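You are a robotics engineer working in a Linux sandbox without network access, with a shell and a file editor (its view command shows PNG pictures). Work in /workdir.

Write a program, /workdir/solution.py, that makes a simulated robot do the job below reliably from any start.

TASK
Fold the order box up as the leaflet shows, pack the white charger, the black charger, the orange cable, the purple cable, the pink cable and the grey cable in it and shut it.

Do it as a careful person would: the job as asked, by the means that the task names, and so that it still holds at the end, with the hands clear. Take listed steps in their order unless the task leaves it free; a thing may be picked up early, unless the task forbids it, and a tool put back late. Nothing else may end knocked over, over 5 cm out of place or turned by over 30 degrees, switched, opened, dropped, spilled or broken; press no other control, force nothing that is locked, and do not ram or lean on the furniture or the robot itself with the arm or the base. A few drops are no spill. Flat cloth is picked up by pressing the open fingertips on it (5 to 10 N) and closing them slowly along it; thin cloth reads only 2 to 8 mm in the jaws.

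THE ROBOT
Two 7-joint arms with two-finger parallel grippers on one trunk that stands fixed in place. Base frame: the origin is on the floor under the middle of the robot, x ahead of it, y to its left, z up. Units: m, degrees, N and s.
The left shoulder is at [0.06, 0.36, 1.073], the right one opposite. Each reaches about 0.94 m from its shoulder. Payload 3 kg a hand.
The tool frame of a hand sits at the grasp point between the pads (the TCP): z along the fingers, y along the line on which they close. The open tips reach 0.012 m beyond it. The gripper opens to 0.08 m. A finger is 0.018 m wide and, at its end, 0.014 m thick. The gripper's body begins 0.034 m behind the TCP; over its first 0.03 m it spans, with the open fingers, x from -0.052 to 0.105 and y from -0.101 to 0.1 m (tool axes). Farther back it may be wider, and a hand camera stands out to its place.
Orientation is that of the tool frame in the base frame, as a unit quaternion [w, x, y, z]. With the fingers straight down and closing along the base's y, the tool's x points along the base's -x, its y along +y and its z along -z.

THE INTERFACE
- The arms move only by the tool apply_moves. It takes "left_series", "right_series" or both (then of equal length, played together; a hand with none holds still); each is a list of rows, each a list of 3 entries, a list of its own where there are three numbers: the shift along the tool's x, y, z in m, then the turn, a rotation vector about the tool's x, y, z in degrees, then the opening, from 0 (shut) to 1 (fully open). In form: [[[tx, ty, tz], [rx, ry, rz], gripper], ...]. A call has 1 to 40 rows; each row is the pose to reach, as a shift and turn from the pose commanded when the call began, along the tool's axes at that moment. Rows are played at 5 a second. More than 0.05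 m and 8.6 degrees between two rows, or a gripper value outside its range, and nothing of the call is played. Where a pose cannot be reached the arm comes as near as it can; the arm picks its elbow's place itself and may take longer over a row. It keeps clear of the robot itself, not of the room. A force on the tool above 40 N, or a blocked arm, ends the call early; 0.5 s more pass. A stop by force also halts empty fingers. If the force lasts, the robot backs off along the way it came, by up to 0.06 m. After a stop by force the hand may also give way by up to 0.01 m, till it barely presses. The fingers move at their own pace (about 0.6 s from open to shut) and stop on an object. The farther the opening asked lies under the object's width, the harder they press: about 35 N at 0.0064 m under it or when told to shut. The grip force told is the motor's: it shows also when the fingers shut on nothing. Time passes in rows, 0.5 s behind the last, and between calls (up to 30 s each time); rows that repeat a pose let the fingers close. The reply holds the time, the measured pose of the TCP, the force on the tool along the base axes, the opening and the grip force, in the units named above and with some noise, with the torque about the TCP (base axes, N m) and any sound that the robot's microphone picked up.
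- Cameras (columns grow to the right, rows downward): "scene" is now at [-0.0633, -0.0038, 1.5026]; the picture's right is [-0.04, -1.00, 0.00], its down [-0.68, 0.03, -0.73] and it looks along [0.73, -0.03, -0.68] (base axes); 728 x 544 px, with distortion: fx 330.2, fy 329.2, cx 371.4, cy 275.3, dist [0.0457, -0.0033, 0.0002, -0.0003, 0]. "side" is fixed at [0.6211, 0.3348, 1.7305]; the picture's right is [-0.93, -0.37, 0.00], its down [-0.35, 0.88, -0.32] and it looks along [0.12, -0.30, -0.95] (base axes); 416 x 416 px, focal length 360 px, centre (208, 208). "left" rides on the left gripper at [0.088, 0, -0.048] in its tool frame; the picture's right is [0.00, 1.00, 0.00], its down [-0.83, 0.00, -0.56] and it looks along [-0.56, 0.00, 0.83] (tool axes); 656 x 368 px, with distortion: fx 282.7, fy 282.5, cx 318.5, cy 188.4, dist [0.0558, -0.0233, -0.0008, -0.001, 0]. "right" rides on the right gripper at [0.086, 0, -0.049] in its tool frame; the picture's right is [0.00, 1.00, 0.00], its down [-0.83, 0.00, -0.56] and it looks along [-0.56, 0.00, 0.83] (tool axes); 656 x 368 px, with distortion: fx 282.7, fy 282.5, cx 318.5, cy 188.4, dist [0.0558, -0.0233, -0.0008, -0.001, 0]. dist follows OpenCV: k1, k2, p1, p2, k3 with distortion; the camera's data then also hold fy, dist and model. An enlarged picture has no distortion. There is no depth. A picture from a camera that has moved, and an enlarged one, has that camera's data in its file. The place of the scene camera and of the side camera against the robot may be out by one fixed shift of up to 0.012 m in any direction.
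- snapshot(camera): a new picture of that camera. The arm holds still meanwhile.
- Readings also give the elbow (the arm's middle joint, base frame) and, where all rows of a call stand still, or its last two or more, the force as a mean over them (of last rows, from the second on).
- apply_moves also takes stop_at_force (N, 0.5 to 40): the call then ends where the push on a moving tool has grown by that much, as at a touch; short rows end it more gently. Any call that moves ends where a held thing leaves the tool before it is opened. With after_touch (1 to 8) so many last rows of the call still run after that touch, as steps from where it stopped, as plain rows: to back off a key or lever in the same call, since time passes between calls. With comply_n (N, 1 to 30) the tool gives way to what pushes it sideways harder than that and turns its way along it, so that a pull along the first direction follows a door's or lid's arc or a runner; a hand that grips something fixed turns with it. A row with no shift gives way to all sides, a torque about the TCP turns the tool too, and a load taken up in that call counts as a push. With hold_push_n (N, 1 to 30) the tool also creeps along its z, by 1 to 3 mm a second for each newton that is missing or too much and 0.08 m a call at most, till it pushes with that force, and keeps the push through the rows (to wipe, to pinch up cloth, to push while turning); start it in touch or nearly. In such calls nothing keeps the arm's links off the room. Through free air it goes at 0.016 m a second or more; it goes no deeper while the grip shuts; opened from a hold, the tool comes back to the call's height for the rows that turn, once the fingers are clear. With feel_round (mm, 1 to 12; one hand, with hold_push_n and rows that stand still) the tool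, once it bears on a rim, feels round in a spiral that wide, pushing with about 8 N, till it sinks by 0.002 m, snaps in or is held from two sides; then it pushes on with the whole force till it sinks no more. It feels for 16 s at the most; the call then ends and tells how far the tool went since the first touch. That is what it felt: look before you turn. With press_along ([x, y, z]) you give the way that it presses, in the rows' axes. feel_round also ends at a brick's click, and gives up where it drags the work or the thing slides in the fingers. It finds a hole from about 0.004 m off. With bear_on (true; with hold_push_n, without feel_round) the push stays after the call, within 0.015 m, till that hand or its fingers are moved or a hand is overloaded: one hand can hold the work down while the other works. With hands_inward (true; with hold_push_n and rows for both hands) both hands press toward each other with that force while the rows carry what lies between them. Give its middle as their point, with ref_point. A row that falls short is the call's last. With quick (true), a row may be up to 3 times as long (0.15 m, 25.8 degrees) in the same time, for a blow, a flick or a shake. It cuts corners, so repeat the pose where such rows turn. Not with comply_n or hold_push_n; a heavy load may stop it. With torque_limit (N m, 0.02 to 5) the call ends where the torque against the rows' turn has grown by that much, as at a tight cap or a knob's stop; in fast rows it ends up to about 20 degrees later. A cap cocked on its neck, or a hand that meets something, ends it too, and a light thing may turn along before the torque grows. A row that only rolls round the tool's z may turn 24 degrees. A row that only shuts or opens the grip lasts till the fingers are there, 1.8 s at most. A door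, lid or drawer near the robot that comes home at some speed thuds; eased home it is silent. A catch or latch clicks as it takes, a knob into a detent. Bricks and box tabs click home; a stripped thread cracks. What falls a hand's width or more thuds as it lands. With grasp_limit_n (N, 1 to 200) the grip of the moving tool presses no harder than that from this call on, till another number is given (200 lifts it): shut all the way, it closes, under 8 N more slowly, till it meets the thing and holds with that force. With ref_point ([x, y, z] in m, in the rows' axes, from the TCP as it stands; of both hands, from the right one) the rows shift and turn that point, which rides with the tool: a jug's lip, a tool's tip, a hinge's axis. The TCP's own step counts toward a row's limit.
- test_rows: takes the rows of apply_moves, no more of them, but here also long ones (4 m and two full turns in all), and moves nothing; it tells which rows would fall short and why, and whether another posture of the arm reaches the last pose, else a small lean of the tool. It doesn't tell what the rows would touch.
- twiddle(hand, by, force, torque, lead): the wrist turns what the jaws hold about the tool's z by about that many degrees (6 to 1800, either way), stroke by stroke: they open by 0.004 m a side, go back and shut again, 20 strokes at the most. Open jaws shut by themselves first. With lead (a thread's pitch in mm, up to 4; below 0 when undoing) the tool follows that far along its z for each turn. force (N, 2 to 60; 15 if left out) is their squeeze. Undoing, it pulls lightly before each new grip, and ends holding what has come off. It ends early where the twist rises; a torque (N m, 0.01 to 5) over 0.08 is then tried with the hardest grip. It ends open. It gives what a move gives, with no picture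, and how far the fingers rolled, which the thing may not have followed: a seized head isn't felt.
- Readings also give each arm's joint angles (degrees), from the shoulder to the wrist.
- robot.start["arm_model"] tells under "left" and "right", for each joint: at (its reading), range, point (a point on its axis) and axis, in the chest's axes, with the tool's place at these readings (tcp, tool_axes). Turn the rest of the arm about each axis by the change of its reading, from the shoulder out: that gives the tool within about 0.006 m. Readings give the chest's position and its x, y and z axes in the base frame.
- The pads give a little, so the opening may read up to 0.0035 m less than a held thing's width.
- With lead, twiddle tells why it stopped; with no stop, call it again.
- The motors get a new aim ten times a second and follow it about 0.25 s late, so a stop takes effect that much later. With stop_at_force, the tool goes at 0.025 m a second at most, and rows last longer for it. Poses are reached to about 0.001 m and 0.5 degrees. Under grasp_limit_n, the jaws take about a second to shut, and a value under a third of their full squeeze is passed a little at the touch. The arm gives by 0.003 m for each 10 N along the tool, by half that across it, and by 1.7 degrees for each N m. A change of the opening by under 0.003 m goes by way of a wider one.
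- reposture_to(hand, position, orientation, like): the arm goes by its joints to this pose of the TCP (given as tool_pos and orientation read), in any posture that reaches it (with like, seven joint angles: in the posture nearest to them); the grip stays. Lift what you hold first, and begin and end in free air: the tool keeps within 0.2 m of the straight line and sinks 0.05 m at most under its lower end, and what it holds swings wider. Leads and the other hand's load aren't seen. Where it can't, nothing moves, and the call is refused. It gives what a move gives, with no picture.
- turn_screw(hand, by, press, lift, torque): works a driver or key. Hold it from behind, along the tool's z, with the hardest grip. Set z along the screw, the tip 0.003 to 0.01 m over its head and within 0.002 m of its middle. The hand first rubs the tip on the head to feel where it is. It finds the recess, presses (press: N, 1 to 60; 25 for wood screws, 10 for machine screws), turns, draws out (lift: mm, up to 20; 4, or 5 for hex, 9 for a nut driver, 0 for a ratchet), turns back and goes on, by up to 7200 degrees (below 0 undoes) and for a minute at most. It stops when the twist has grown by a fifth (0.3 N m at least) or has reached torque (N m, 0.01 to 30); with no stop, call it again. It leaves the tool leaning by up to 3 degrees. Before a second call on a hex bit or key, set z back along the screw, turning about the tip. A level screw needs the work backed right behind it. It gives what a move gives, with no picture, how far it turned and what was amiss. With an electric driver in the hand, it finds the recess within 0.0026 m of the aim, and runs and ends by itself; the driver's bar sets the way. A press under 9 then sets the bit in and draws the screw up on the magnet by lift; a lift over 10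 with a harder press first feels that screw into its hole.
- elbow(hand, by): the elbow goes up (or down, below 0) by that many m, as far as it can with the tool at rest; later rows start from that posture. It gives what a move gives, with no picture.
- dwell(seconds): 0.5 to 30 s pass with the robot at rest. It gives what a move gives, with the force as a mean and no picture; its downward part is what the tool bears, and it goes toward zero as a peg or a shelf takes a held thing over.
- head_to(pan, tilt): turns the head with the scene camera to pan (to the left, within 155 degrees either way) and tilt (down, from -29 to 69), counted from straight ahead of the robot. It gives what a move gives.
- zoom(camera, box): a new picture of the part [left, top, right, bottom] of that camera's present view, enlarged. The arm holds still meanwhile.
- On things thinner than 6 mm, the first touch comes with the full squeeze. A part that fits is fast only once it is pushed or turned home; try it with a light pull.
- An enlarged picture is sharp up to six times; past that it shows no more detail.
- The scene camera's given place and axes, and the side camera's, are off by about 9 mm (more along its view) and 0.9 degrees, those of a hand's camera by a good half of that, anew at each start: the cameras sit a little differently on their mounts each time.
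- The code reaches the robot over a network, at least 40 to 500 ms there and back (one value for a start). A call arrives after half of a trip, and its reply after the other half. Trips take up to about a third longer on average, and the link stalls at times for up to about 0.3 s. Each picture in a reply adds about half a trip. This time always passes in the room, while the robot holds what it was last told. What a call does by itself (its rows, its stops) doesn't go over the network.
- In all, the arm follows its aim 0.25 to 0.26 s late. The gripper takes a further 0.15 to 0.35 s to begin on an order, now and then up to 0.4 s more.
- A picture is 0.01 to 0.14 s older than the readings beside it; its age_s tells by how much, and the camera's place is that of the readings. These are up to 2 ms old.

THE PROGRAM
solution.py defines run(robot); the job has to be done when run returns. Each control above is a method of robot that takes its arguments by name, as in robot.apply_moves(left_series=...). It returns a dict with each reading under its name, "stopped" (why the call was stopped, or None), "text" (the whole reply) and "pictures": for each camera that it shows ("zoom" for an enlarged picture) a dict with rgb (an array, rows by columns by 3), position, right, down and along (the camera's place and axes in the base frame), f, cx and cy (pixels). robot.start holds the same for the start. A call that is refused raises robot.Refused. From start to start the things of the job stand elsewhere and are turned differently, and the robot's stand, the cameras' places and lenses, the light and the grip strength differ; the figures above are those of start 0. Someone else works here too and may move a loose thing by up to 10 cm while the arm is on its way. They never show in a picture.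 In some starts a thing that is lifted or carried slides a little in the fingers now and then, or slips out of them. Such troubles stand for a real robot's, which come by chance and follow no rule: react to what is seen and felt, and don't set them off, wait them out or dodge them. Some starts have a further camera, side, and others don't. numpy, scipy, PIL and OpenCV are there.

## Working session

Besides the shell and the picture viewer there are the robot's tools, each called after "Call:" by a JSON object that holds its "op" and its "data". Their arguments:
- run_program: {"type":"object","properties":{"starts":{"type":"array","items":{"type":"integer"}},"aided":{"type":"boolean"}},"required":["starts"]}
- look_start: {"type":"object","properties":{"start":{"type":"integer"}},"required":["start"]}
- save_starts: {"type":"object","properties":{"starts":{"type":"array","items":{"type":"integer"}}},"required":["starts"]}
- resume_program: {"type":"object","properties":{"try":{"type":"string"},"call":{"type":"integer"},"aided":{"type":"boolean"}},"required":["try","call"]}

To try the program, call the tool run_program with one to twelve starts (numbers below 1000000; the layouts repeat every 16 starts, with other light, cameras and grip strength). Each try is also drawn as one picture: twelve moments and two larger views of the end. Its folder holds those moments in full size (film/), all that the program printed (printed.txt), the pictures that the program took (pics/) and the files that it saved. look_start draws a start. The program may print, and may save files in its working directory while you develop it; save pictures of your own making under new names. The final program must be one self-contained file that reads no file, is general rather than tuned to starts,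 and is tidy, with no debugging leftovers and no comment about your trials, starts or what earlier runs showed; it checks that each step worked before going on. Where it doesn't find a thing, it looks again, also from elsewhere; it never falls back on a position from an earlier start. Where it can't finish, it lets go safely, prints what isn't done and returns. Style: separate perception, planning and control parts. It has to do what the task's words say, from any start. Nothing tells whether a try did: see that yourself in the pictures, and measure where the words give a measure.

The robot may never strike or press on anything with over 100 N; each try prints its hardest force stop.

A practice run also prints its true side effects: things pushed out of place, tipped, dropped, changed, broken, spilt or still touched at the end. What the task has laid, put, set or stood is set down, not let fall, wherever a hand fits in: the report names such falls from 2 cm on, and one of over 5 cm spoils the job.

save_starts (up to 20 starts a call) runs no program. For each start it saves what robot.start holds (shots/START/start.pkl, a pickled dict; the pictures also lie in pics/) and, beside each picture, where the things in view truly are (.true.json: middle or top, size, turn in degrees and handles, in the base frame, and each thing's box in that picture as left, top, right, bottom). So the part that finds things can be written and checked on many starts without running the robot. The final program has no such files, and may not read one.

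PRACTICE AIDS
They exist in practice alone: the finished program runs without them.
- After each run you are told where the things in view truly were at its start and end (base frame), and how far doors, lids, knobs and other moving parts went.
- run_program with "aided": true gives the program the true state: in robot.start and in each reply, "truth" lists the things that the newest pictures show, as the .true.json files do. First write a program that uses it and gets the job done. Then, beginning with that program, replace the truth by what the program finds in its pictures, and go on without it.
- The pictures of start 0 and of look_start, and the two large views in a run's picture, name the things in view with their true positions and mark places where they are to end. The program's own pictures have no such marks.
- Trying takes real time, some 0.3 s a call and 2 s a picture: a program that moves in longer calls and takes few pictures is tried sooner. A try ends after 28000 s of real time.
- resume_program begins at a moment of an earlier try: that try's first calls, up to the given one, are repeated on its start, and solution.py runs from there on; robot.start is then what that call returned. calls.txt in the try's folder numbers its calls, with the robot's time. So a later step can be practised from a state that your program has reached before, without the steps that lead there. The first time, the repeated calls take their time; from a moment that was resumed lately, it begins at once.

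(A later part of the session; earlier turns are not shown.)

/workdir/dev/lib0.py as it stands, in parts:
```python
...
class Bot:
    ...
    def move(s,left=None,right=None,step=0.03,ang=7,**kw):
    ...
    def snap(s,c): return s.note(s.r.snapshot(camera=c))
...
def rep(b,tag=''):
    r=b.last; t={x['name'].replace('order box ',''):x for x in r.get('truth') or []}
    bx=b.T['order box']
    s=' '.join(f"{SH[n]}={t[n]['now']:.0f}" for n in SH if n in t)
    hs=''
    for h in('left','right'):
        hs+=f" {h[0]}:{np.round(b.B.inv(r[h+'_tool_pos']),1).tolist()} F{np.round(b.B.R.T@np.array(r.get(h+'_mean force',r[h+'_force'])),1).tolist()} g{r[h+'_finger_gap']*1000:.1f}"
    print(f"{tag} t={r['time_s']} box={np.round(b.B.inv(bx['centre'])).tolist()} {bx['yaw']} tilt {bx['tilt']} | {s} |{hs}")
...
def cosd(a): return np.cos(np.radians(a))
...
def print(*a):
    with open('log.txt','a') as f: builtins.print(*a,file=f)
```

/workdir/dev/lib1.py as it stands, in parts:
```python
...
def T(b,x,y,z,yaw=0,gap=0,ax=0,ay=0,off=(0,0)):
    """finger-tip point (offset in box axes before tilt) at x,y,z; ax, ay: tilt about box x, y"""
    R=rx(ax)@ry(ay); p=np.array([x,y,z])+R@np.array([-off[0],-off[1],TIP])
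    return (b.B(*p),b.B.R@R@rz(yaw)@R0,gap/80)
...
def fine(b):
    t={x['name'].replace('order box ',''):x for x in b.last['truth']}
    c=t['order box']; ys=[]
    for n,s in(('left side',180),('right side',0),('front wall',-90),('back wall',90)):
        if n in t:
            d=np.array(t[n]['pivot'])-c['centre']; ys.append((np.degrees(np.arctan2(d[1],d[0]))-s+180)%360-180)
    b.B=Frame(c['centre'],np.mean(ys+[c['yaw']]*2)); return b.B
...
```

```bash
cd /workdir; cat dev/lib0.py dev/lib1.py; echo ------; cat dev/e9.py; cat dev/lg
```

```text
import numpy as np, pickle
from scipy.spatial.transform import Rotation as Ro
np.set_printoptions(precision=4,suppress=True,linewidth=200)
def quat(R):
    x=Ro.from_matrix(R).as_quat(); return [float(x[3]),float(x[0]),float(x[1]),float(x[2])]
def mat(q): return Ro.from_quat([q[1],q[2],q[3],q[0]]).as_matrix()
def rx(d): return Ro.from_euler('x',d,degrees=True).as_matrix()
def ry(d): return Ro.from_euler('y',d,degrees=True).as_matrix()
def rz(d): return Ro.from_euler('z',d,degrees=True).as_matrix()
R0=np.diag([-1.,1,-1])
class Bot:
    def __init__(s,robot):
        s.r=robot; s.last=robot.start; s.cmd={}; s.T={}
        for h in('left','right'): s.sync(h); 
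        s.g={h:min(1,robot.start[h+'_finger_gap']/0.08) for h in('left','right')}
        s.note(robot.start)
    def note(s,r):
        if 'left_tool_pos' in r: s.last=r
        for t in r.get('truth') or []: s.T[t['name'].replace('order box ','')]=t
        return r
    def sync(s,h):
        s.cmd[h]=(np.array(s.last[h+'_tool_pos']),mat(s.last[h+'_orientation']))
    def repo(s,h,p,R,**k):
        r=s.note(s.r.reposture_to(hand=h,position=[float(v) for v in p],orientation=quat(R),**k)); s.cmd[h]=(np.array(p,float),R); return r
    def move(s,left=None,right=None,step=0.03,ang=7,**kw):
        W={h:w for h,w in(('left',left),('right',right)) if w}
        n=len(next(iter(W.values())))
        cur={h:(*s.cmd[h],s.g[h]) for h in W}; rows={h:[] for h in W}
        for i in range(n):
            tg={};m=1
            for h in W:
                p,R,g=W[h][i]; c=cur[h]
                p=c[0] if p is None else np.array(p,float); R=c[1] if R is None else R; g=c[2] if g is None else g
                rv=Ro.from_matrix(c[1].T@R).as_rotvec()
                m=max(m,int(np.ceil(np.linalg.norm(p-c[0])/step)),int(np.ceil(np.degrees(np.linalg.norm(rv))/ang)))
                tg[h]=(p,R,g,rv)
            for h in W:
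                c=cur[h];p,R,g,rv=tg[h]
                for k in range(1,m+1):
                    u=k/m; rows[h].append((c[0]+(p-c[0])*u,c[1]@Ro.from_rotvec(rv*u).as_matrix(),c[2]+(g-c[2])*u))
                cur[h]=(p,R,g)
        N=len(next(iter(rows.values())))
        for a in range(0,N,40):
            args={}
            for h in W:
                p0,Rc=s.cmd[h]
                args[h+'_series']=[[(Rc.T@(p-p0)).tolist(),np.degrees(Ro.from_matrix(Rc.T@R).as_rotvec()).tolist(),float(np.clip(g,0,1))] for p,R,g in rows[h][a:a+40]]
            r=s.note(s.r.apply_moves(**args,**kw))
            for h in W:
                p,R,g=rows[h][a:a+40][-1]; s.cmd[h]=(p,R); s.g[h]=g
            extra=[l for l in r['text'].split('\n') if not l.startswith(('left_','right_','chest','head','time','left joints allow','stops so far','stopped in','right joints allow'))]
            if extra: print('   txt:',extra)
            if 'out of reach' in r['text'] and not r['stopped']: r['stopped']='short'
            if r['stopped']:
                print('   STOP',r['stopped'][:400])
                for h in (W if r['stopped']=='short' else ('left','right')): s.sync(h)
                break
        return r
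    def snap(s,c): return s.note(s.r.snapshot(camera=c))
    def zoom(s,c,b): return s.note(s.r.zoom(camera=c,box=[float(v) for v in b]))
SH={'left side':'LS','right side':'RS','left front ear':'LFE','right front ear':'RFE','left back ear':'LBE','right back ear':'RBE','front wall':'FW','wall top':'WT','inner wall':'IW','back wall':'BW','lid':'LID','left lid wing':'LW','right lid wing':'RW','lid flap':'FL'}
def rep(b,tag=''):
    r=b.last; t={x['name'].replace('order box ',''):x for x in r.get('truth') or []}
    bx=b.T['order box']
    s=' '.join(f"{SH[n]}={t[n]['now']:.0f}" for n in SH if n in t)
    hs=''
    for h in('left','right'):
        hs+=f" {h[0]}:{np.round(b.B.inv(r[h+'_tool_pos']),1).tolist()} F{np.round(b.B.R.T@np.array(r.get(h+'_mean force',r[h+'_force'])),1).tolist()} g{r[h+'_finger_gap']*1000:.1f}"
    print(f"{tag} t={r['time_s']} box={np.round(b.B.inv(bx['centre'])).tolist()} {bx['yaw']} tilt {bx['tilt']} | {s} |{hs}")
class Frame:
    def __init__(s,c,yaw): s.o=np.array([c[0],c[1],0.74]); s.R=rz(yaw); s.yaw=yaw
    def __call__(s,x,y,z): return s.o+s.R@np.array([x,y,z])/1000
    def inv(s,p): return s.R.T@(np.array(p)-s.o)*1000
def boxframe(b):
    t=b.T['order box']; b.B=Frame(t['centre'],t['yaw']); return b.B
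def sind(a): return np.sin(np.radians(a))
def cosd(a): return np.cos(np.radians(a))
import builtins
def print(*a):
    with open('log.txt','a') as f: builtins.print(*a,file=f)
W=[(None,None,None)]
TIP=12.2; HW=8.6; TH=13.3
def T(b,x,y,z,yaw=0,gap=0,ax=0,ay=0,off=(0,0)):
    """finger-tip point (offset in box axes before tilt) at x,y,z; ax, ay: tilt about box x, y"""
    R=rx(ax)@ry(ay); p=np.array([x,y,z])+R@np.array([-off[0],-off[1],TIP])
    return (b.B(*p),b.B.R@R@rz(yaw)@R0,gap/80)
def ang(b,n): return b.T[[k for k,v in SH.items() if v==n][0]]['now']
def fine(b):
    t={x['name'].replace('order box ',''):x for x in b.last['truth']}
    c=t['order box']; ys=[]
    for n,s in(('left side',180),('right side',0),('front wall',-90),('back wall',90)):
        if n in t:
            d=np.array(t[n]['pivot'])-c['centre']; ys.append((np.degrees(np.arctan2(d[1],d[0]))-s+180)%360-180)
    b.B=Frame(c['centre'],np.mean(ys+[c['yaw']]*2)); return b.B
def hold(b,h,x,y,yaw=0,gap=80,ax=0,ay=0,depth=10,z=3,off=(0,0)):
    k=dict(yaw=yaw,gap=gap,ax=ax,ay=ay,off=off)
    b.move(**{h:[T(b,x,y,z+15,**k)]+W},step=0.02)
    b.move(**{h:[T(b,x,y,z,**k),T(b,x-0.3*depth,y+(0.15 if h=='left' else -0.15)*depth,z-depth,**k)]+W*3},step=0.004); rep(b,'hold')
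def look(b,cam='side',size=0.42,at=(0,60,30)):
    p=b.r.start['pictures'].get(cam) if cam in b.r.start['pictures'] else None
    if p is None or cam!='side':
        if not hasattr(b,'cams'): b.cams={}
        if cam not in b.cams: b.cams[cam]=b.snap(cam)['pictures'][cam]
        p=b.cams[cam]
    d=b.B(*at)-p['position']; z=d@p['along']; u=p['f']*(d@p['right'])/z+p['cx']; v=p['f']*(d@p['down'])/z+p['cy']; s=p['f']*size/z/2
    H,Wd=p['rgb'].shape[:2]
    return b.zoom(cam,[max(0,u-s),max(0,v-s*H/Wd),min(Wd,u+s),min(H,v+s*H/Wd)])
def test(b,left=None,right=None):
    args={}
    for h,w in(('left',left),('right',right)):
        if w:
            p0,Rc=b.cmd[h]
            args[h+'_series']=[[(Rc.T@(p-p0)).tolist(),np.degrees(Ro.from_matrix(Rc.T@R).as_rotvec()).tolist(),float(g)] for p,R,g in w]
    return b.r.test_rows(**args)
def pair(b,pts,y=0,gap=80,wait=0,dy=0,ax=0):
    L=[T(b,x,y+dy,z,yaw=-180,gap=gap,ay=-t,ax=-ax,off=(-HW,0)) for x,z,t in pts]+W*wait
    R=[T(b,-x,y-dy,z,yaw=0,gap=gap,ay=t,ax=ax,off=(HW,0)) for x,z,t in pts]+W*wait
    return dict(left=L,right=R)
def drag(b,c,yaw,n=5):
    for k in range(n):
        B=fine(b); G=Frame(c,yaw)
        if np.linalg.norm(B.o-G.o)<0.008 and abs(B.yaw-yaw)<3: break
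        hold(b,'left',0,40,depth=9)
        b.B=G
        b.move(left=[T(b,-2.7,41.3,-6,gap=80)],step=0.008,ang=2.5); rep(b,'drag')
        b.move(left=[T(b,0,40,15,gap=80)],step=0.008)
    fine(b)
def ear(b,h,sx,sy,yaw0,top=145,r=38,z=25,gap=14):
    def P(a,z=z,g=gap):
        u=np.array([-sx*sind(a),sy*cosd(a)]); n=np.array([sx*cosd(a),sy*sind(a)])
        p=np.array([sx*94,sy*83.3])+r*u-n*(gap/2-1.5)*min(1,max(a,0)/20)
        return T(b,p[0],p[1],z,yaw=yaw0+sx*sy*a,gap=g)
    b.move(**{h:[P(0,75,40),W[0]]})
    b.move(**{h:[P(0,z,40),P(0)]},step=0.015); rep(b,'ear0')
    b.move(**{h:[P(a) for a in np.linspace(8,90,11)]},ang=8.4); rep(b,'ear90')
    b.move(**{h:[P(a) for a in np.linspace(97,top,8)]+W*2},ang=8.4); rep(b,'eartop')
    b.move(**{h:[P(a) for a in np.linspace(top-7,84,8)]+[P(84,z,30),P(84,75,30)]},ang=8.4); rep(b,'earrel')
def fwlift(b):
    P=lambda y,z,t=0: T(b,0,y,z,gap=0,ax=t,off=(0,TH))
    b.move(right=[P(-195,-0.7,-5),W[0],P(-187,-0.7,-5)]+W*3,step=0.003); rep(b,'pre')
    arc=lambda a,r,t: P(-86.5-r*cosd(a),r*sind(a)-0.7,t)
    b.move(right=[arc(3,100.5,-3),arc(6,100.5,0),arc(9,100.5,5)]+W*3); rep(b,'9')
    b.move(right=[arc(12,100.3,12),arc(15,100,20),arc(18,99.5,27)]+W*3); rep(b,'18')
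    b.move(right=[arc(22,98,32),arc(26,96,35),arc(30,93,35)]+W*3); rep(b,'30')
    b.move(right=[arc(35,88,35),arc(40,83,35),arc(45,78,35)]+W*3); rep(b,'45')
def front(b,snap=False):
    g=40
    P=lambda y,z,t=0,g=g: T(b,0,y,z,gap=g,ax=t,off=(0,g/2+TH))
    def C(th,be,rho,t,g=g,n=1.5):
        ga=th+be
        return P(-86.5-50*cosd(th)-rho*cosd(ga)-n*sind(ga),1.5+50*sind(th)+rho*sind(ga)-n*cosd(ga),t,g)
    b.move(right=[P(-195,-0.7,-5),W[0],P(-187,-0.7,-5)]+W*3,step=0.003); rep(b,'pre')
    b.move(right=[C(0,be,50,-4,n=2) for be in (5,10,15,20,25,30)]+W*3); rep(b,'b30')
    b.move(right=[C(0,38,49,0),C(0,46,47,3),C(0,54,44,6),C(0,62,41,9),C(0,70,38,12),C(0,80,37,15)]+W*3); rep(b,'b80')
    for t0 in (0,30,60):
        b.move(right=[C(th,80-th/9,37,15) for th in np.linspace(t0+6,t0+30,5)]+W*3); rep(b,f'th{t0+30}')
        if snap: b.snap('right')
    def Q(yL,yT,z,t):
        gap=(yL-yT)/cosd(t)
        return T(b,0,yL,z,gap=gap,ax=t,off=(0,gap/2))
    for q in ((-52,-94,62,15),(-48,-90,53,15),(-51,-89,39,15),(-61,-89,27,10),(-71,-89,23,5),(-78,-88,21,0)):
        r=b.move(right=[Q(*q)]+W*4,step=0.004); rep(b,f'q{q}')
        if snap: b.snap('right')
    b.move(right=[(None,None,0)]+W*4); rep(b,'pinch')
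    b.move(right=[(None,None,0.4)]+W*4); rep(b,'open')
def ear2(b,h,sx,sy,yaw,gaps=(16,),z=28,r=40):
    def P(xa,y,xb,z=z):
        return T(b,sx*(xa+xb)/2,sy*y,z,yaw=yaw,gap=xb-xa)
    b.move(**{h:[P(125,83.3+r,150,75),W[0]]})
    b.move(**{h:[P(125,83.3+r,150)]},step=0.015)
    pts=[P(105,83.3+r,135),P(85,83.3+r*0.95,125),P(68,83.3+r*0.72,112),P(58,83.3+10,104),P(60,83.3-12,98),P(68,83.3-28,94)]
    b.move(**{h:pts+W*2},step=0.008); rep(b,'hook')
    for g in gaps:
        b.move(**{h:[P(93-g,83.3-36,93)]+W*5},step=0.008); rep(b,f'g{g}')
        b.move(**{h:[P(66,83.3-26,96),P(56,83.3-10,102),P(56,83.3+22,106)]+W*2},step=0.008); rep(b,'rel')
        if g!=gaps[-1]: b.move(**{h:pts[-2:]},step=0.008)
    b.move(**{h:[P(56,83.3+22,106,75)]})
def ear3(b,h,sx,sy,yaw,gaps=(16,),z=16,r=40):
    def P(xa,y,xb,z=z):
        return T(b,sx*(xa+xb)/2,sy*y,z,yaw=yaw,gap=xb-xa)
    def A(a,z=z,out=0,gap=46):
        u=np.array([-sx*sind(a),sy*cosd(a)]); n=np.array([sx*cosd(a),sy*sind(a)])
        p=np.array([sx*93,sy*83.3])+(r-6.6-gap/2)*u+n*(HW+1.5+out)
        return T(b,p[0],p[1],z,yaw=yaw+sx*sy*(a-90),gap=gap,ay=-out/4*(sx>0))
    b.move(**{h:[A(15,70,32),W[0]]})
    b.move(**{h:[A(15,z,32)]},step=0.015)
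    b.move(**{h:[A(20,z,6)]+[A(a) for a in np.linspace(28,90,9)]+W*2},step=0.008,ang=8.4); rep(b,'e90')
    pts=[P(60,83.3-8,100),P(68,83.3-26,95)]
    b.move(**{h:pts+W*2},step=0.008); rep(b,'hook')
    for g in gaps:
        b.move(**{h:[P(93-g,83.3-36,93)]+W*5},step=0.008); rep(b,f'g{g}')
        b.move(**{h:[P(66,83.3-26,96),P(56,83.3-10,102),P(56,83.3+22,106)]+W*2},step=0.008); rep(b,'rel')
        if g!=gaps[-1]: b.move(**{h:pts},step=0.008)
    b.move(**{h:[P(56,83.3+22,106,70)]})
def front2(b,snap=False):
    P=lambda y,z,t=0,g=0: T(b,0,y,z,gap=g,ax=t,off=(0,g/2+TH))
    b.move(right=[P(-195,-0.7,-5),W[0],P(-188,-0.7,-5)]+W*3,step=0.003); rep(b,'pre')
    arc=lambda a,r,t,g=0: P(-86.5-r*cosd(a),r*sind(a)-0.7,t,g)
    b.move(right=[arc(3,101.5,-3),arc(6,101.5,0),arc(9,101.5,5)]+W*3); rep(b,'9')
    b.move(right=[arc(12,101.3,12),arc(15,101,20),arc(18,100.5,25)]+W*3); rep(b,'18')
    b.move(right=[arc(22,99.5,30),arc(26,98,32),arc(30,95,33)]+W*3); rep(b,'30')
    b.move(right=[arc(35,90,35),arc(40,86,35),arc(45,82,35)]+W*3); rep(b,'45')
    b.move(right=[arc(a,82,35) for a in range(50,61,5)]+W*3); rep(b,'60')
    b.move(right=[arc(a,82+(a-60)/4,35-(a-60)*2/3,(a-60)*1.5) for a in range(65,91,5)]+W*3); rep(b,'90')
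    def Q(yL,yT,z,t):
        gap=(yL-yT)/cosd(t)
        return T(b,0,yL,z,gap=gap,ax=t,off=(0,gap/2))
    for q in ((-90,-135,86,15),(-76,-122,79,15),(-60,-106,68,15),(-50,-94,55,15),(-51,-89,39,15),(-61,-89,27,10),(-71,-89,23,5),(-78,-88,21,0)):
        r=b.move(right=[Q(*q)]+W*4,step=0.004); rep(b,f'q{q}')
        if snap: b.snap('right')
    b.move(right=[(None,None,0)]+W*4); rep(b,'pinch')
    b.move(right=[(None,None,0.4)]+W*4); rep(b,'open')
------
def run(robot):
    b=Bot(robot); fine(b); b.snap('right')
    g=30
    P=lambda y,z,t=0,g=g: T(b,0,y,z,gap=g,ax=t,off=(0,g/2+TH))
    def C(th,be,rho,t,g=g,n=1.5):
        ga=th+be
        return P(-86.5-50*cosd(th)-rho*cosd(ga)-n*sind(ga),1.5+50*sind(th)+rho*sind(ga)-n*cosd(ga),t,g)
    b.move(right=[P(-195,70,0),P(-195,12,0),W[0]]); rep(b,'low')
    b.move(right=[P(-180,12,0),P(-165,24,5),C(0,75,35,12)]+W*3,step=0.006); rep(b,'b75')
    for t0 in (0,15,30,45,60,75):
        b.move(right=[C(th,75-th/18,35,15,30+th/6) for th in np.linspace(t0+5,t0+15,3)]+W*3); rep(b,f'th{t0+15}')
        if t0%30: b.snap('right')
    def Q(yL,yT,z,t):
        gap=(yL-yT)/cosd(t)
        return T(b,0,yL,z,gap=gap,ax=t,off=(0,gap/2))
    for q in ((-52,-94,62,15),(-48,-90,53,15),(-51,-89,39,15),(-61,-89,27,10),(-71,-89,23,5),(-78,-88,21,0)):
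        r=b.move(right=[Q(*q)]+W*4,step=0.004); rep(b,f'q{q}')
        b.snap('right')
    b.move(right=[(None,None,0)]+W*4); rep(b,'pinch')
    b.move(right=[(None,None,0.4)]+W*4); rep(b,'open')
    b.move(right=[T(b,0,-83,70,gap=32),T(b,0,-150,100,gap=32)]+W*2,left=[T(b,0,75,40,yaw=-90),T(b,0,75,110,yaw=-90)]+W*2); rep(b,'end')
    b.snap('left');b.snap('right')
#!/bin/bash
d=$(ls -d /workdir/runs/* | tail -1)
sed -E 's/ (FW|WT|IW|BW|LID|LW|RW|FL|LFE|RFE|LBE|RBE)=-?0\b//g; s/ tilt 0//; s/\.0\b//g; s/, /,/g' $d/log.txt; tail -1 $d/calls.txt; date
```

Call:
{"op": "resume_program", "data": {"try": "023_start2", "call": 112, "aided": true}}

```text
start 2: the program ran to its end; ended at 293 s after 29 calls; force stops 0; side effects: order box front is still touched; order box inner is still touched; picture: runs/024_start2/film.png
truly, at the start (base frame, m): order box middle [0.726, 0.013, 0.741], turned 8.0 degrees; white charger middle [0.91, -0.201, 0.752], turned -64.0 degrees; order box inside top [0.725, 0.014, 0.743], turned 8.0 degrees; black charger middle [0.62, -0.296, 0.752], turned -2.0 degrees; orange cable middle [0.661, -0.453, 0.749], turned -118.0 degrees; purple cable middle [0.867, -0.306, 0.749], turned -79.0 degrees; pink cable middle [0.776, -0.293, 0.749], turned 168.0 degrees; grey cable middle [0.639, -0.378, 0.749], turned 163.0 degrees; order box left back ear middle [0.595, 0.106, 0.741], turned to 0.0 degrees (shut 90.0, open 0.0); order box left side middle [0.61, -0.004, 0.741], turned to 0.0 degrees (shut 90.0, open 0.0); order box left lid wing middle [0.589, 0.217, 0.741], turned to 0.0 degrees (shut 90.0, open 0.0); order box left front ear middle [0.626, -0.115, 0.741], turned to -0.0 degrees (shut 90.0, open 0.0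); order box back wall middle [0.71, 0.123, 0.741], turned to -0.0 degrees (shut 90.0, open 0.0); order box lid middle [0.695, 0.229, 0.741], turned to 0.0 degrees (shut 90.0, open 0.0); order box inner wall middle [0.75, -0.154, 0.741], turned to -0.0 degrees (shut 90.0, open 0.0); order box front wall middle [0.742, -0.098, 0.741], turned to -0.0 degrees (shut 90.0, open 0.0)
truly, at the end (base frame, m): order box middle [0.655, -0.023, 0.79], turned 17.0 degrees; white charger middle [0.91, -0.201, 0.752], turned -64.0 degrees; order box inside top [0.654, -0.021, 0.791], turned 17.0 degrees; black charger middle [0.62, -0.296, 0.752], turned -2.0 degrees; orange cable middle [0.661, -0.453, 0.749], turned -118.0 degrees; purple cable middle [0.867, -0.306, 0.749], turned -79.0 degrees; pink cable middle [0.776, -0.293, 0.749], turned 168.0 degrees; grey cable middle [0.639, -0.378, 0.749], turned 163.0 degrees; order box wall top middle [0.676, -0.096, 0.859], turned to 66.3 degrees (shut 90.0, open 0.0); order box inner wall middle [0.67, -0.076, 0.842], turned to 61.1 degrees (shut 90.0, open 0.0); order box front wall middle [0.678, -0.102, 0.833], turned to 84.9 degrees (shut 90.0, open 0.0); order box right front ear middle [0.737, -0.078, 0.834], turned to 89.1 degrees (shut 90.0, open 0.0); order box left front ear middle [0.616, -0.115, 0.832], turned to 89.1 degrees (shut 90.0, open 0.0); order box back wall middle [0.623, 0.082, 0.769], turned to 2.4 degrees (shut 90.0, open 0.0); order box right back ear middle [0.691, 0.077, 0.8], turned to 92.6 degrees (shut 90.0, open 0.0); order box left back ear middle [0.568, 0.04, 0.798], turned to 91.9 degrees (shut 90.0, open 0.0)
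truly, parts that move: order box left back ear turns from 90 (shut) to 0 (open) degrees: 0 at the start, -5.8 to 171.8 on the way, 91.9 at the end; order box left side turns from 90 (shut) to 0 (open) degrees: 0 at the start, 0 to 90 on the way, 87.6 at the end; order box left lid wing turns from 90 (shut) to 0 (open) degrees: 0 at the start, 0 to 0.1 on the way, 0.1 at the end; order box left front ear turns from 90 (shut) to 0 (open) degrees: -0 at the start, -5.1 to 172 on the way, 89.1 at the end; order box back wall turns from 90 (shut) to 0 (open) degrees: -0 at the start, -0.1 to 2.4 on the way, 2.4 at the end; order box lid turns from 90 (shut) to 0 (open) degrees: 0 at the start, 0 to 0.1 on the way, 0 at the end; order box inner wall turns from 90 (shut) to 0 (open) degrees: -0 at the start, -0 to 76.7 on the way, 61.1 at the end; order box front wall turns from 90 (shut) to 0 (open) degrees: -0 at the start, -0 to 90.6 on the way, 84.9 at the end
```

```bash
cd /workdir; dev/lg
```

```text
low t=259.1 box=[0,0,1] 17 | LS=88 RS=88 LBE=105 RBE=104 WT=34 IW=3 | l:[0.7,72.3,16.6] F[-1,2.7,24.4] g0 r:[-0.4,-223.3,24.1] F[-1,0.1,0.1] g30.3
b75 t=262.3 box=[0,0,1] 17 | LFE=92 RFE=92 LBE=105 RBE=104 FW=2 WT=67 IW=11 | l:[0.7,72.4,16.6] F[-1.2,3.5,25.1] g0 r:[-0.1,-177.9,40.9] F[1.4,-2.3,1.7] g29.6
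th15 t=264.1 box=[0,0,1] 17 | LFE=92 RFE=92 LBE=105 RBE=105 FW=16 WT=65 IW=10 | l:[0.7,72.4,16.6] F[-1.1,3.4,25.3] g0 r:[-0.5,-168.8,52.1] F[-0.2,-2.6,-0.7] g32.2
th30 t=265.8 box=[0,0,1] 17 | LFE=92 RFE=92 LBE=105 RBE=105 FW=32 WT=64 IW=10 | l:[0.7,72.3,16.6] F[-1,2.7,24.8] g0 r:[-0.8,-155.7,64.2] F[0.8,-2.7,0.2] g35.1
th45 t=267.7 box=[0,0,1] 17 | LFE=92 RFE=92 LBE=105 RBE=105 FW=48 WT=62 IW=10 | l:[0.7,72.3,16.6] F[-1,3.1,24.8] g0 r:[-1.1,-141.1,72.2] F[-1.5,-2.6,1.1] g37.5
th60 t=269.5 box=[0,0,1] 17 | LFE=92 RFE=92 LBE=105 RBE=105 FW=63 WT=60 IW=9 | l:[0.7,72.2,16.6] F[-0.8,2.7,25.2] g0 r:[-0.6,-124.1,75.8] F[-0.8,-2.1,0.6] g40.2
th75 t=272.1 box=[0,0,1] 17 | LFE=92 RFE=92 LBE=105 RBE=105 FW=77 WT=57 IW=9 | l:[0.7,72.2,16.6] F[-0.7,2.7,24.8] g0 r:[-0,-108,75.5] F[-0.2,-1,1.7] g42.5
th90 t=274.5 box=[0,0,1] 17 | LFE=92 RFE=92 LBE=105 RBE=105 FW=89 WT=62 IW=10 | l:[0.7,72.2,16.6] F[-0.7,2.8,24.9] g0 r:[-0,-91.4,69] F[1.1,-1.1,1.8] g45.1
q(-52,-94,62,15) t=276.8 box=[0,0,1] 17 | LFE=92 RFE=92 LBE=105 RBE=105 FW=90 WT=64 IW=10 | l:[0.7,72.1,16.6] F[-0.6,2.6,24.7] g0 r:[-0,-75,69.3] F[0.1,-0.1,2.3] g43.8
q(-48,-90,53,15) t=278.9 box=[0,0,1] 17 | LFE=93 RFE=93 LBE=105 RBE=105 FW=91 WT=72 IW=16 | l:[0.8,72.1,16.6] F[-0.6,2.4,24.6] g0 r:[-0.5,-72.7,61.5] F[2.4,-2.2,4.4] g43.1
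q(-51,-89,39,15) t=281.2 box=[0,0,1] 17 | LFE=94 RFE=94 LBE=92 RBE=93 FW=90 WT=80 IW=34 | l:[1,72,16.8] F[0.3,1.6,24.4] g0 r:[-0.6,-71.7,47.1] F[1.2,-0.9,5.2] g39.8
   STOP stopped in row 4 (right hand): the held thing left the tool; the commanded pose is now the measured one
q(-61,-89,27,10) t=282.7 box=[-1,1,1] 17 | LFE=89 RFE=89 LBE=92 RBE=93 FW=88 WT=81 IW=57 | l:[1.6,71.9,16.8] F[1.1,-1.3,0.2] g0 r:[-0.2,-76.7,43] F[0.2,1.7,2.5] g28.9
   STOP stopped in row 6 (right hand): the held thing left the tool; the commanded pose is now the measured one
q(-71,-89,23,5) t=284.5 box=[0,0,1] 17 | LFE=90 RFE=90 LBE=92 RBE=93 FW=88 WT=88 IW=68 | l:[1.2,71.6,17.2] F[0,-0.2,1.9] g0 r:[0.6,-79.1,36.7] F[-1.2,-0.1,7] g21.8
q(-78,-88,21,0) t=286.4 box=[1,-3,1] 17 | LFE=90 RFE=90 LBE=92 RBE=93 FW=89 WT=87 IW=76 | l:[1.2,71.6,17.2] F[-0,0.2,0.2] g0 r:[1.8,-83.4,37.3] F[0.5,2.4,6.9] g17.1
pinch t=288.1 box=[1,-3,1] 17 | LFE=90 RFE=90 LBE=92 RBE=93 FW=89 WT=87 IW=77 | l:[1.2,71.6,17.2] F[0,0.1,0.1] g0 r:[1.7,-83.5,37.3] F[0.6,1.9,7.4] g16.7
open t=290.9 box=[1,-3,1] 17 | LFE=89 RFE=89 LBE=92 RBE=93 FW=88 WT=77 IW=72 | l:[1.2,71.4,17.2] F[0,-0.1,0.1] g0 r:[2.1,-83.5,39.1] F[-0.2,0.9,2.1] g31.9
end t=292.8 box=[-1,-84,50] 17 tilt 12 | LFE=89 RFE=89 LBE=92 RBE=93 FW=85 WT=66 IW=61 BW=2 | l:[0.8,74.9,121.9] F[-0.1,0.1,0.1] g0 r:[-0.6,-150,112.2] F[0.3,-0.1,-0.2] g32
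141 293.0 s snapshot
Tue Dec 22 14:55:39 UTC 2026
```

```bash
cd /workdir; ls runs/024_start2/pics | tail -30; cat dev/mont.py
```

```text
145_right.json
145_right.png
150_right.json
150_right.png
153_right.json
153_right.png
157_right.json
157_right.png
159_right.json
159_right.png
161_right.json
161_right.png
163_right.json
163_right.png
165_right.json
165_right.png
167_right.json
167_right.png
169_right.json
169_right.png
174_left.json
174_left.png
175_right.json
175_right.png
import sys
from PIL import Image
def mont(files,out,cols=2,scale=1.0):
    ims=[Image.open(f).convert('RGB') for f in files]
    w=max(i.width for i in ims);h=max(i.height for i in ims)
    rows=(len(ims)+cols-1)//cols
    W=Image.new('RGB',(w*cols,h*rows))
    for k,i in enumerate(ims): W.paste(i,(w*(k%cols),h*(k//cols)))
    if scale!=1: W=W.resize((int(W.width*scale),int(W.height*scale)),Image.LANCZOS)
    W.save(out)
if __name__=='__main__':
    mont(sys.argv[4:],sys.argv[1],int(sys.argv[2]),float(sys.argv[3]))
```

View /workdir/runs/024_start2/film.png

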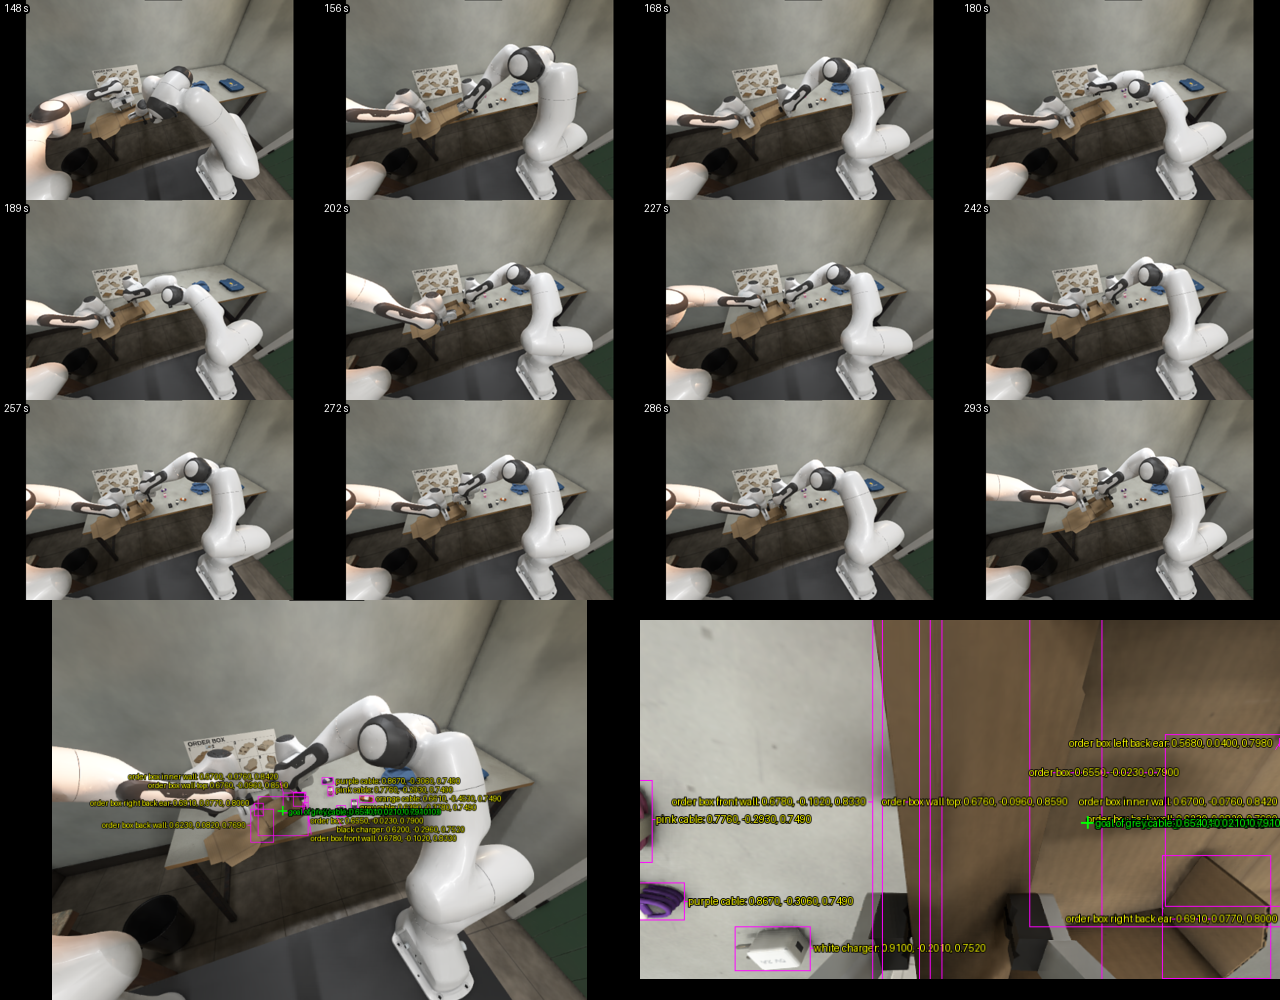

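```bash
cd /workdir; tail -12 runs/024_start2/calls.txt
cat > dev/e10.py <<'E'
def run(robot):
    b=Bot(robot); b.snap('right'); fine(b); rep(b,'s')
    def Q(yL,yT,z,t,x=0):
        gap=(yL-yT)/cosd(t)
        return T(b,x,yL,z,gap=gap,ax=t,off=(0,gap/2))
    b.move(right=[Q(-60,-96,22,0)]+W*4,step=0.004); rep(b,'open')
    b.move(right=[Q(-52,-94,9,0)]+W*4,step=0.004); rep(b,'low')
    for yl in (-64,-68,-72,-76,-80,-84):
        b.move(right=[Q(yl,-89,9,0)]+W*4,step=0.004); rep(b,f'p{yl}'); print(b.last['right_grip_force'])
    b.move(right=[(None,None,0)]+W*4); rep(b,'pinch');print(b.last['right_grip_force'])
    b.snap('right')
    b.move(right=[(None,None,0.6)]+W*4); rep(b,'open')
    b.snap('right')
E
cat dev/lib0.py dev/lib1.py dev/e10.py > solution.py
```

```text
130 281.3 s snapshot
131 282.7 s apply_moves
132 282.7 s snapshot
133 284.5 s apply_moves
134 284.6 s snapshot
135 286.4 s apply_moves
136 286.4 s snapshot
137 288.1 s apply_moves
138 290.9 s apply_moves
139 292.8 s apply_moves
140 292.9 s snapshot
141 293.0 s snapshot
```

Call:
{"op": "resume_program", "data": {"try": "024_start2", "call": 138, "aided": true}}

```text
start 2: the program ran to its end; ended at 309 s after 13 calls; force stops 0; side effects: order box inner is still touched; picture: runs/025_start2/film.png
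truly, at the start (base frame, m): order box middle [0.726, 0.013, 0.741], turned 8.0 degrees; white charger middle [0.91, -0.201, 0.752], turned -64.0 degrees; order box inside top [0.725, 0.014, 0.743], turned 8.0 degrees; black charger middle [0.62, -0.296, 0.752], turned -2.0 degrees; orange cable middle [0.661, -0.453, 0.749], turned -118.0 degrees; purple cable middle [0.867, -0.306, 0.749], turned -79.0 degrees; pink cable middle [0.776, -0.293, 0.749], turned 168.0 degrees; grey cable middle [0.639, -0.378, 0.749], turned 163.0 degrees; order box left back ear middle [0.595, 0.106, 0.741], turned to 0.0 degrees (shut 90.0, open 0.0); order box left side middle [0.61, -0.004, 0.741], turned to 0.0 degrees (shut 90.0, open 0.0); order box left lid wing middle [0.589, 0.217, 0.741], turned to 0.0 degrees (shut 90.0, open 0.0); order box left front ear middle [0.626, -0.115, 0.741], turned to -0.0 degrees (shut 90.0, open 0.0); order box back wall middle [0.71, 0.123, 0.741], turned to -0.0 degrees (shut 90.0, open 0.0); order box lid middle [0.695, 0.229, 0.741], turned to 0.0 degrees (shut 90.0, open 0.0); order box inner wall middle [0.75, -0.154, 0.741], turned to -0.0 degrees (shut 90.0, open 0.0); order box front wall middle [0.742, -0.098, 0.741], turned to -0.0 degrees (shut 90.0, open 0.0)
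truly, at the end (base frame, m): order box middle [0.632, 0.048, 0.741], turned 18.0 degrees; white charger middle [0.91, -0.201, 0.752], turned -64.0 degrees; order box inside top [0.632, 0.05, 0.743], turned 18.0 degrees; black charger middle [0.62, -0.296, 0.752], turned -2.0 degrees; orange cable middle [0.661, -0.453, 0.749], turned -118.0 degrees; purple cable middle [0.867, -0.306, 0.749], turned -79.0 degrees; pink cable middle [0.776, -0.293, 0.749], turned 168.0 degrees; grey cable middle [0.639, -0.378, 0.749], turned 163.0 degrees; order box front wall middle [0.662, -0.043, 0.765], turned to 68.0 degrees (shut 90.0, open 0.0); order box inner wall middle [0.656, -0.025, 0.793], turned to 54.3 degrees (shut 90.0, open 0.0); order box back wall middle [0.598, 0.154, 0.742], turned to 0.0 degrees (shut 90.0, open 0.0); order box wall top middle [0.664, -0.05, 0.791], turned to 59.0 degrees (shut 90.0, open 0.0); order box right back ear middle [0.668, 0.146, 0.768], turned to 92.5 degrees (shut 90.0, open 0.0); order box left front ear middle [0.598, -0.051, 0.768], turned to 88.2 degrees (shut 90.0, open 0.0); order box right front ear middle [0.719, -0.012, 0.768], turned to 87.9 degrees (shut 90.0, open 0.0); order box left back ear middle [0.545, 0.106, 0.768], turned to 92.2 degrees (shut 90.0, open 0.0)
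truly, parts that move: order box left back ear turns from 90 (shut) to 0 (open) degrees: 0 at the start, 0 to 105.1 on the way, 92.2 at the end; order box left side turns from 90 (shut) to 0 (open) degrees: 0 at the start, 0 to 87.6 on the way, 87.6 at the end; order box left lid wing turns from 90 (shut) to 0 (open) degrees: 0 at the start, 0 to 0 on the way, 0 at the end; order box left front ear turns from 90 (shut) to 0 (open) degrees: -0 at the start, -0 to 93.7 on the way, 88.2 at the end; order box back wall turns from 90 (shut) to 0 (open) degrees: -0 at the start, -0.8 to 0.3 on the way, 0 at the end; order box lid turns from 90 (shut) to 0 (open) degrees: 0 at the start, 0 to 0 on the way, 0 at the end; order box inner wall turns from 90 (shut) to 0 (open) degrees: -0 at the start, -0 to 76.7 on the way, 54.3 at the end; order box front wall turns from 90 (shut) to 0 (open) degrees: -0 at the start, -0 to 90.6 on the way, 68 at the end
```

```bash
cd /workdir; dev/lg
```

```text
s t=290.9 box=[0,0,1] 17 | LFE=89 RFE=89 LBE=92 RBE=93 FW=88 WT=77 IW=72 | l:[0.4,74.8,17.1] F[0,-0.1,0.2] g0 r:[1.3,-79.8,39.3] F[-0.2,0.8,2] g31.8
open t=292.8 box=[-1,-9,1] 17 | LFE=89 RFE=89 LBE=92 RBE=93 FW=88 WT=76 IW=71 | l:[0.4,75.4,16.8] F[0.1,2.3,-0.6] g0 r:[-1.7,-80.2,28.1] F[0,-2.4,2.5] g36.2
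low t=295.4 box=[-0,-8,1] 17 | LFE=89 RFE=90 LBE=91 RBE=93 FW=87 WT=76 IW=45 | l:[1.1,77.1,16.6] F[0.5,7,-0.7] g0 r:[-0.2,-77,20.3] F[-1.5,-8.3,12.8] g42.3
p-64 t=297 box=[-1,-3,2] 18 | LFE=89 RFE=89 LBE=92 RBE=92 FW=80 WT=69 IW=48 | l:[1,76.6,16.8] F[1,6.2,-0.3] g0 r:[0,-79,20.6] F[-0.5,-5.6,12.2] g32.5
24.8
p-68 t=298.6 box=[-1,-3,2] 18 | LFE=89 RFE=89 LBE=92 RBE=92 FW=79 WT=67 IW=52 | l:[1.1,76.5,17.4] F[0.6,5.3,0.2] g0 r:[-0.1,-80.1,20.6] F[-1.5,-3.6,12.5] g31.4
22.6
p-72 t=300.2 box=[-1,-4,2] 18 | LFE=89 RFE=89 LBE=92 RBE=92 FW=79 WT=65 IW=54 BW=-1 | l:[0.6,75.8,17.6] F[0.4,4.2,1] g0 r:[-0.5,-81.1,20.8] F[0.2,-1.7,11.2] g31
21.7
p-76 t=301.7 box=[-1,-4,2] 18 | LFE=89 RFE=89 LBE=92 RBE=92 FW=79 WT=64 IW=57 BW=-1 | l:[0.3,75.3,17.8] F[-0.2,3,1.4] g0 r:[-0.3,-82.6,20.7] F[0.2,0.8,11.3] g30.3
25.8
p-80 t=303.3 box=[-1,-5,2] 18 tilt 1 | LFE=89 RFE=89 LBE=92 RBE=92 FW=78 WT=63 IW=58 BW=-1 | l:[0.1,75.1,17.9] F[-0.1,1.5,2.4] g0 r:[-0.3,-83.2,20.5] F[0.1,2.3,10.9] g30
24.6
p-84 t=304.9 box=[-2,-6,2] 18 tilt 1 | LFE=89 RFE=89 LBE=92 RBE=92 FW=78 WT=62 IW=59 BW=-1 | l:[-0.1,74.7,18.2] F[-0.1,-0.2,2.7] g0 r:[-0.4,-84.2,20.5] F[0,4.7,10.9] g30
24.2
pinch t=306.4 box=[-2,-6,2] 18 tilt 1 | LFE=89 RFE=89 LBE=92 RBE=92 FW=78 WT=62 IW=60 BW=-1 | l:[-0,74.6,18.1] F[-0.2,-0.8,2.7] g0 r:[-0.4,-84.8,20.5] F[-0.2,4,11.2] g29.9
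23
open t=309 box=[-2,-6,1] 18 | LFE=88 RFE=88 LBE=92 RBE=92 FW=68 WT=59 IW=54 | l:[0.4,74.9,17.1] F[0,0,0.4] g0 r:[-0.8,-85.2,20.7] F[-0.2,-0.1,1] g47.4
151 309.0 s snapshot
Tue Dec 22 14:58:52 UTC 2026
```

```bash
cd /workdir; 
cat > dev/e10.py <<'E'
def run(robot):
    b=Bot(robot); b.snap('right'); fine(b); rep(b,'s')
    def Q(yL,yT,z,t,x=0):
        gap=(yL-yT)/cosd(t)
        return T(b,x,yL,z,gap=gap,ax=t,off=(0,gap/2))
    b.move(right=[Q(-67,-89,27,0)]+W*4,step=0.004); rep(b,'open')
    b.move(right=[Q(-65,-89,18,0)]+W*4,step=0.004); rep(b,'low')
    b.move(right=[Q(-63,-89,10,0)]+W*4,step=0.004); rep(b,'low')
    for yl in (-68,-72,-76,-80,-84):
        b.move(right=[Q(yl,-89,10,0)]+W*4,step=0.004); rep(b,f'p{yl}'); print(b.last['right_grip_force'])
    b.move(right=[(None,None,0)]+W*4); rep(b,'pinch');print(b.last['right_grip_force'])
    b.snap('right')
    b.move(right=[(None,None,0.3)]+W*4); rep(b,'open')
    b.snap('right')
E
cat dev/lib0.py dev/lib1.py dev/e10.py > solution.py
```

```text
(no output)
```

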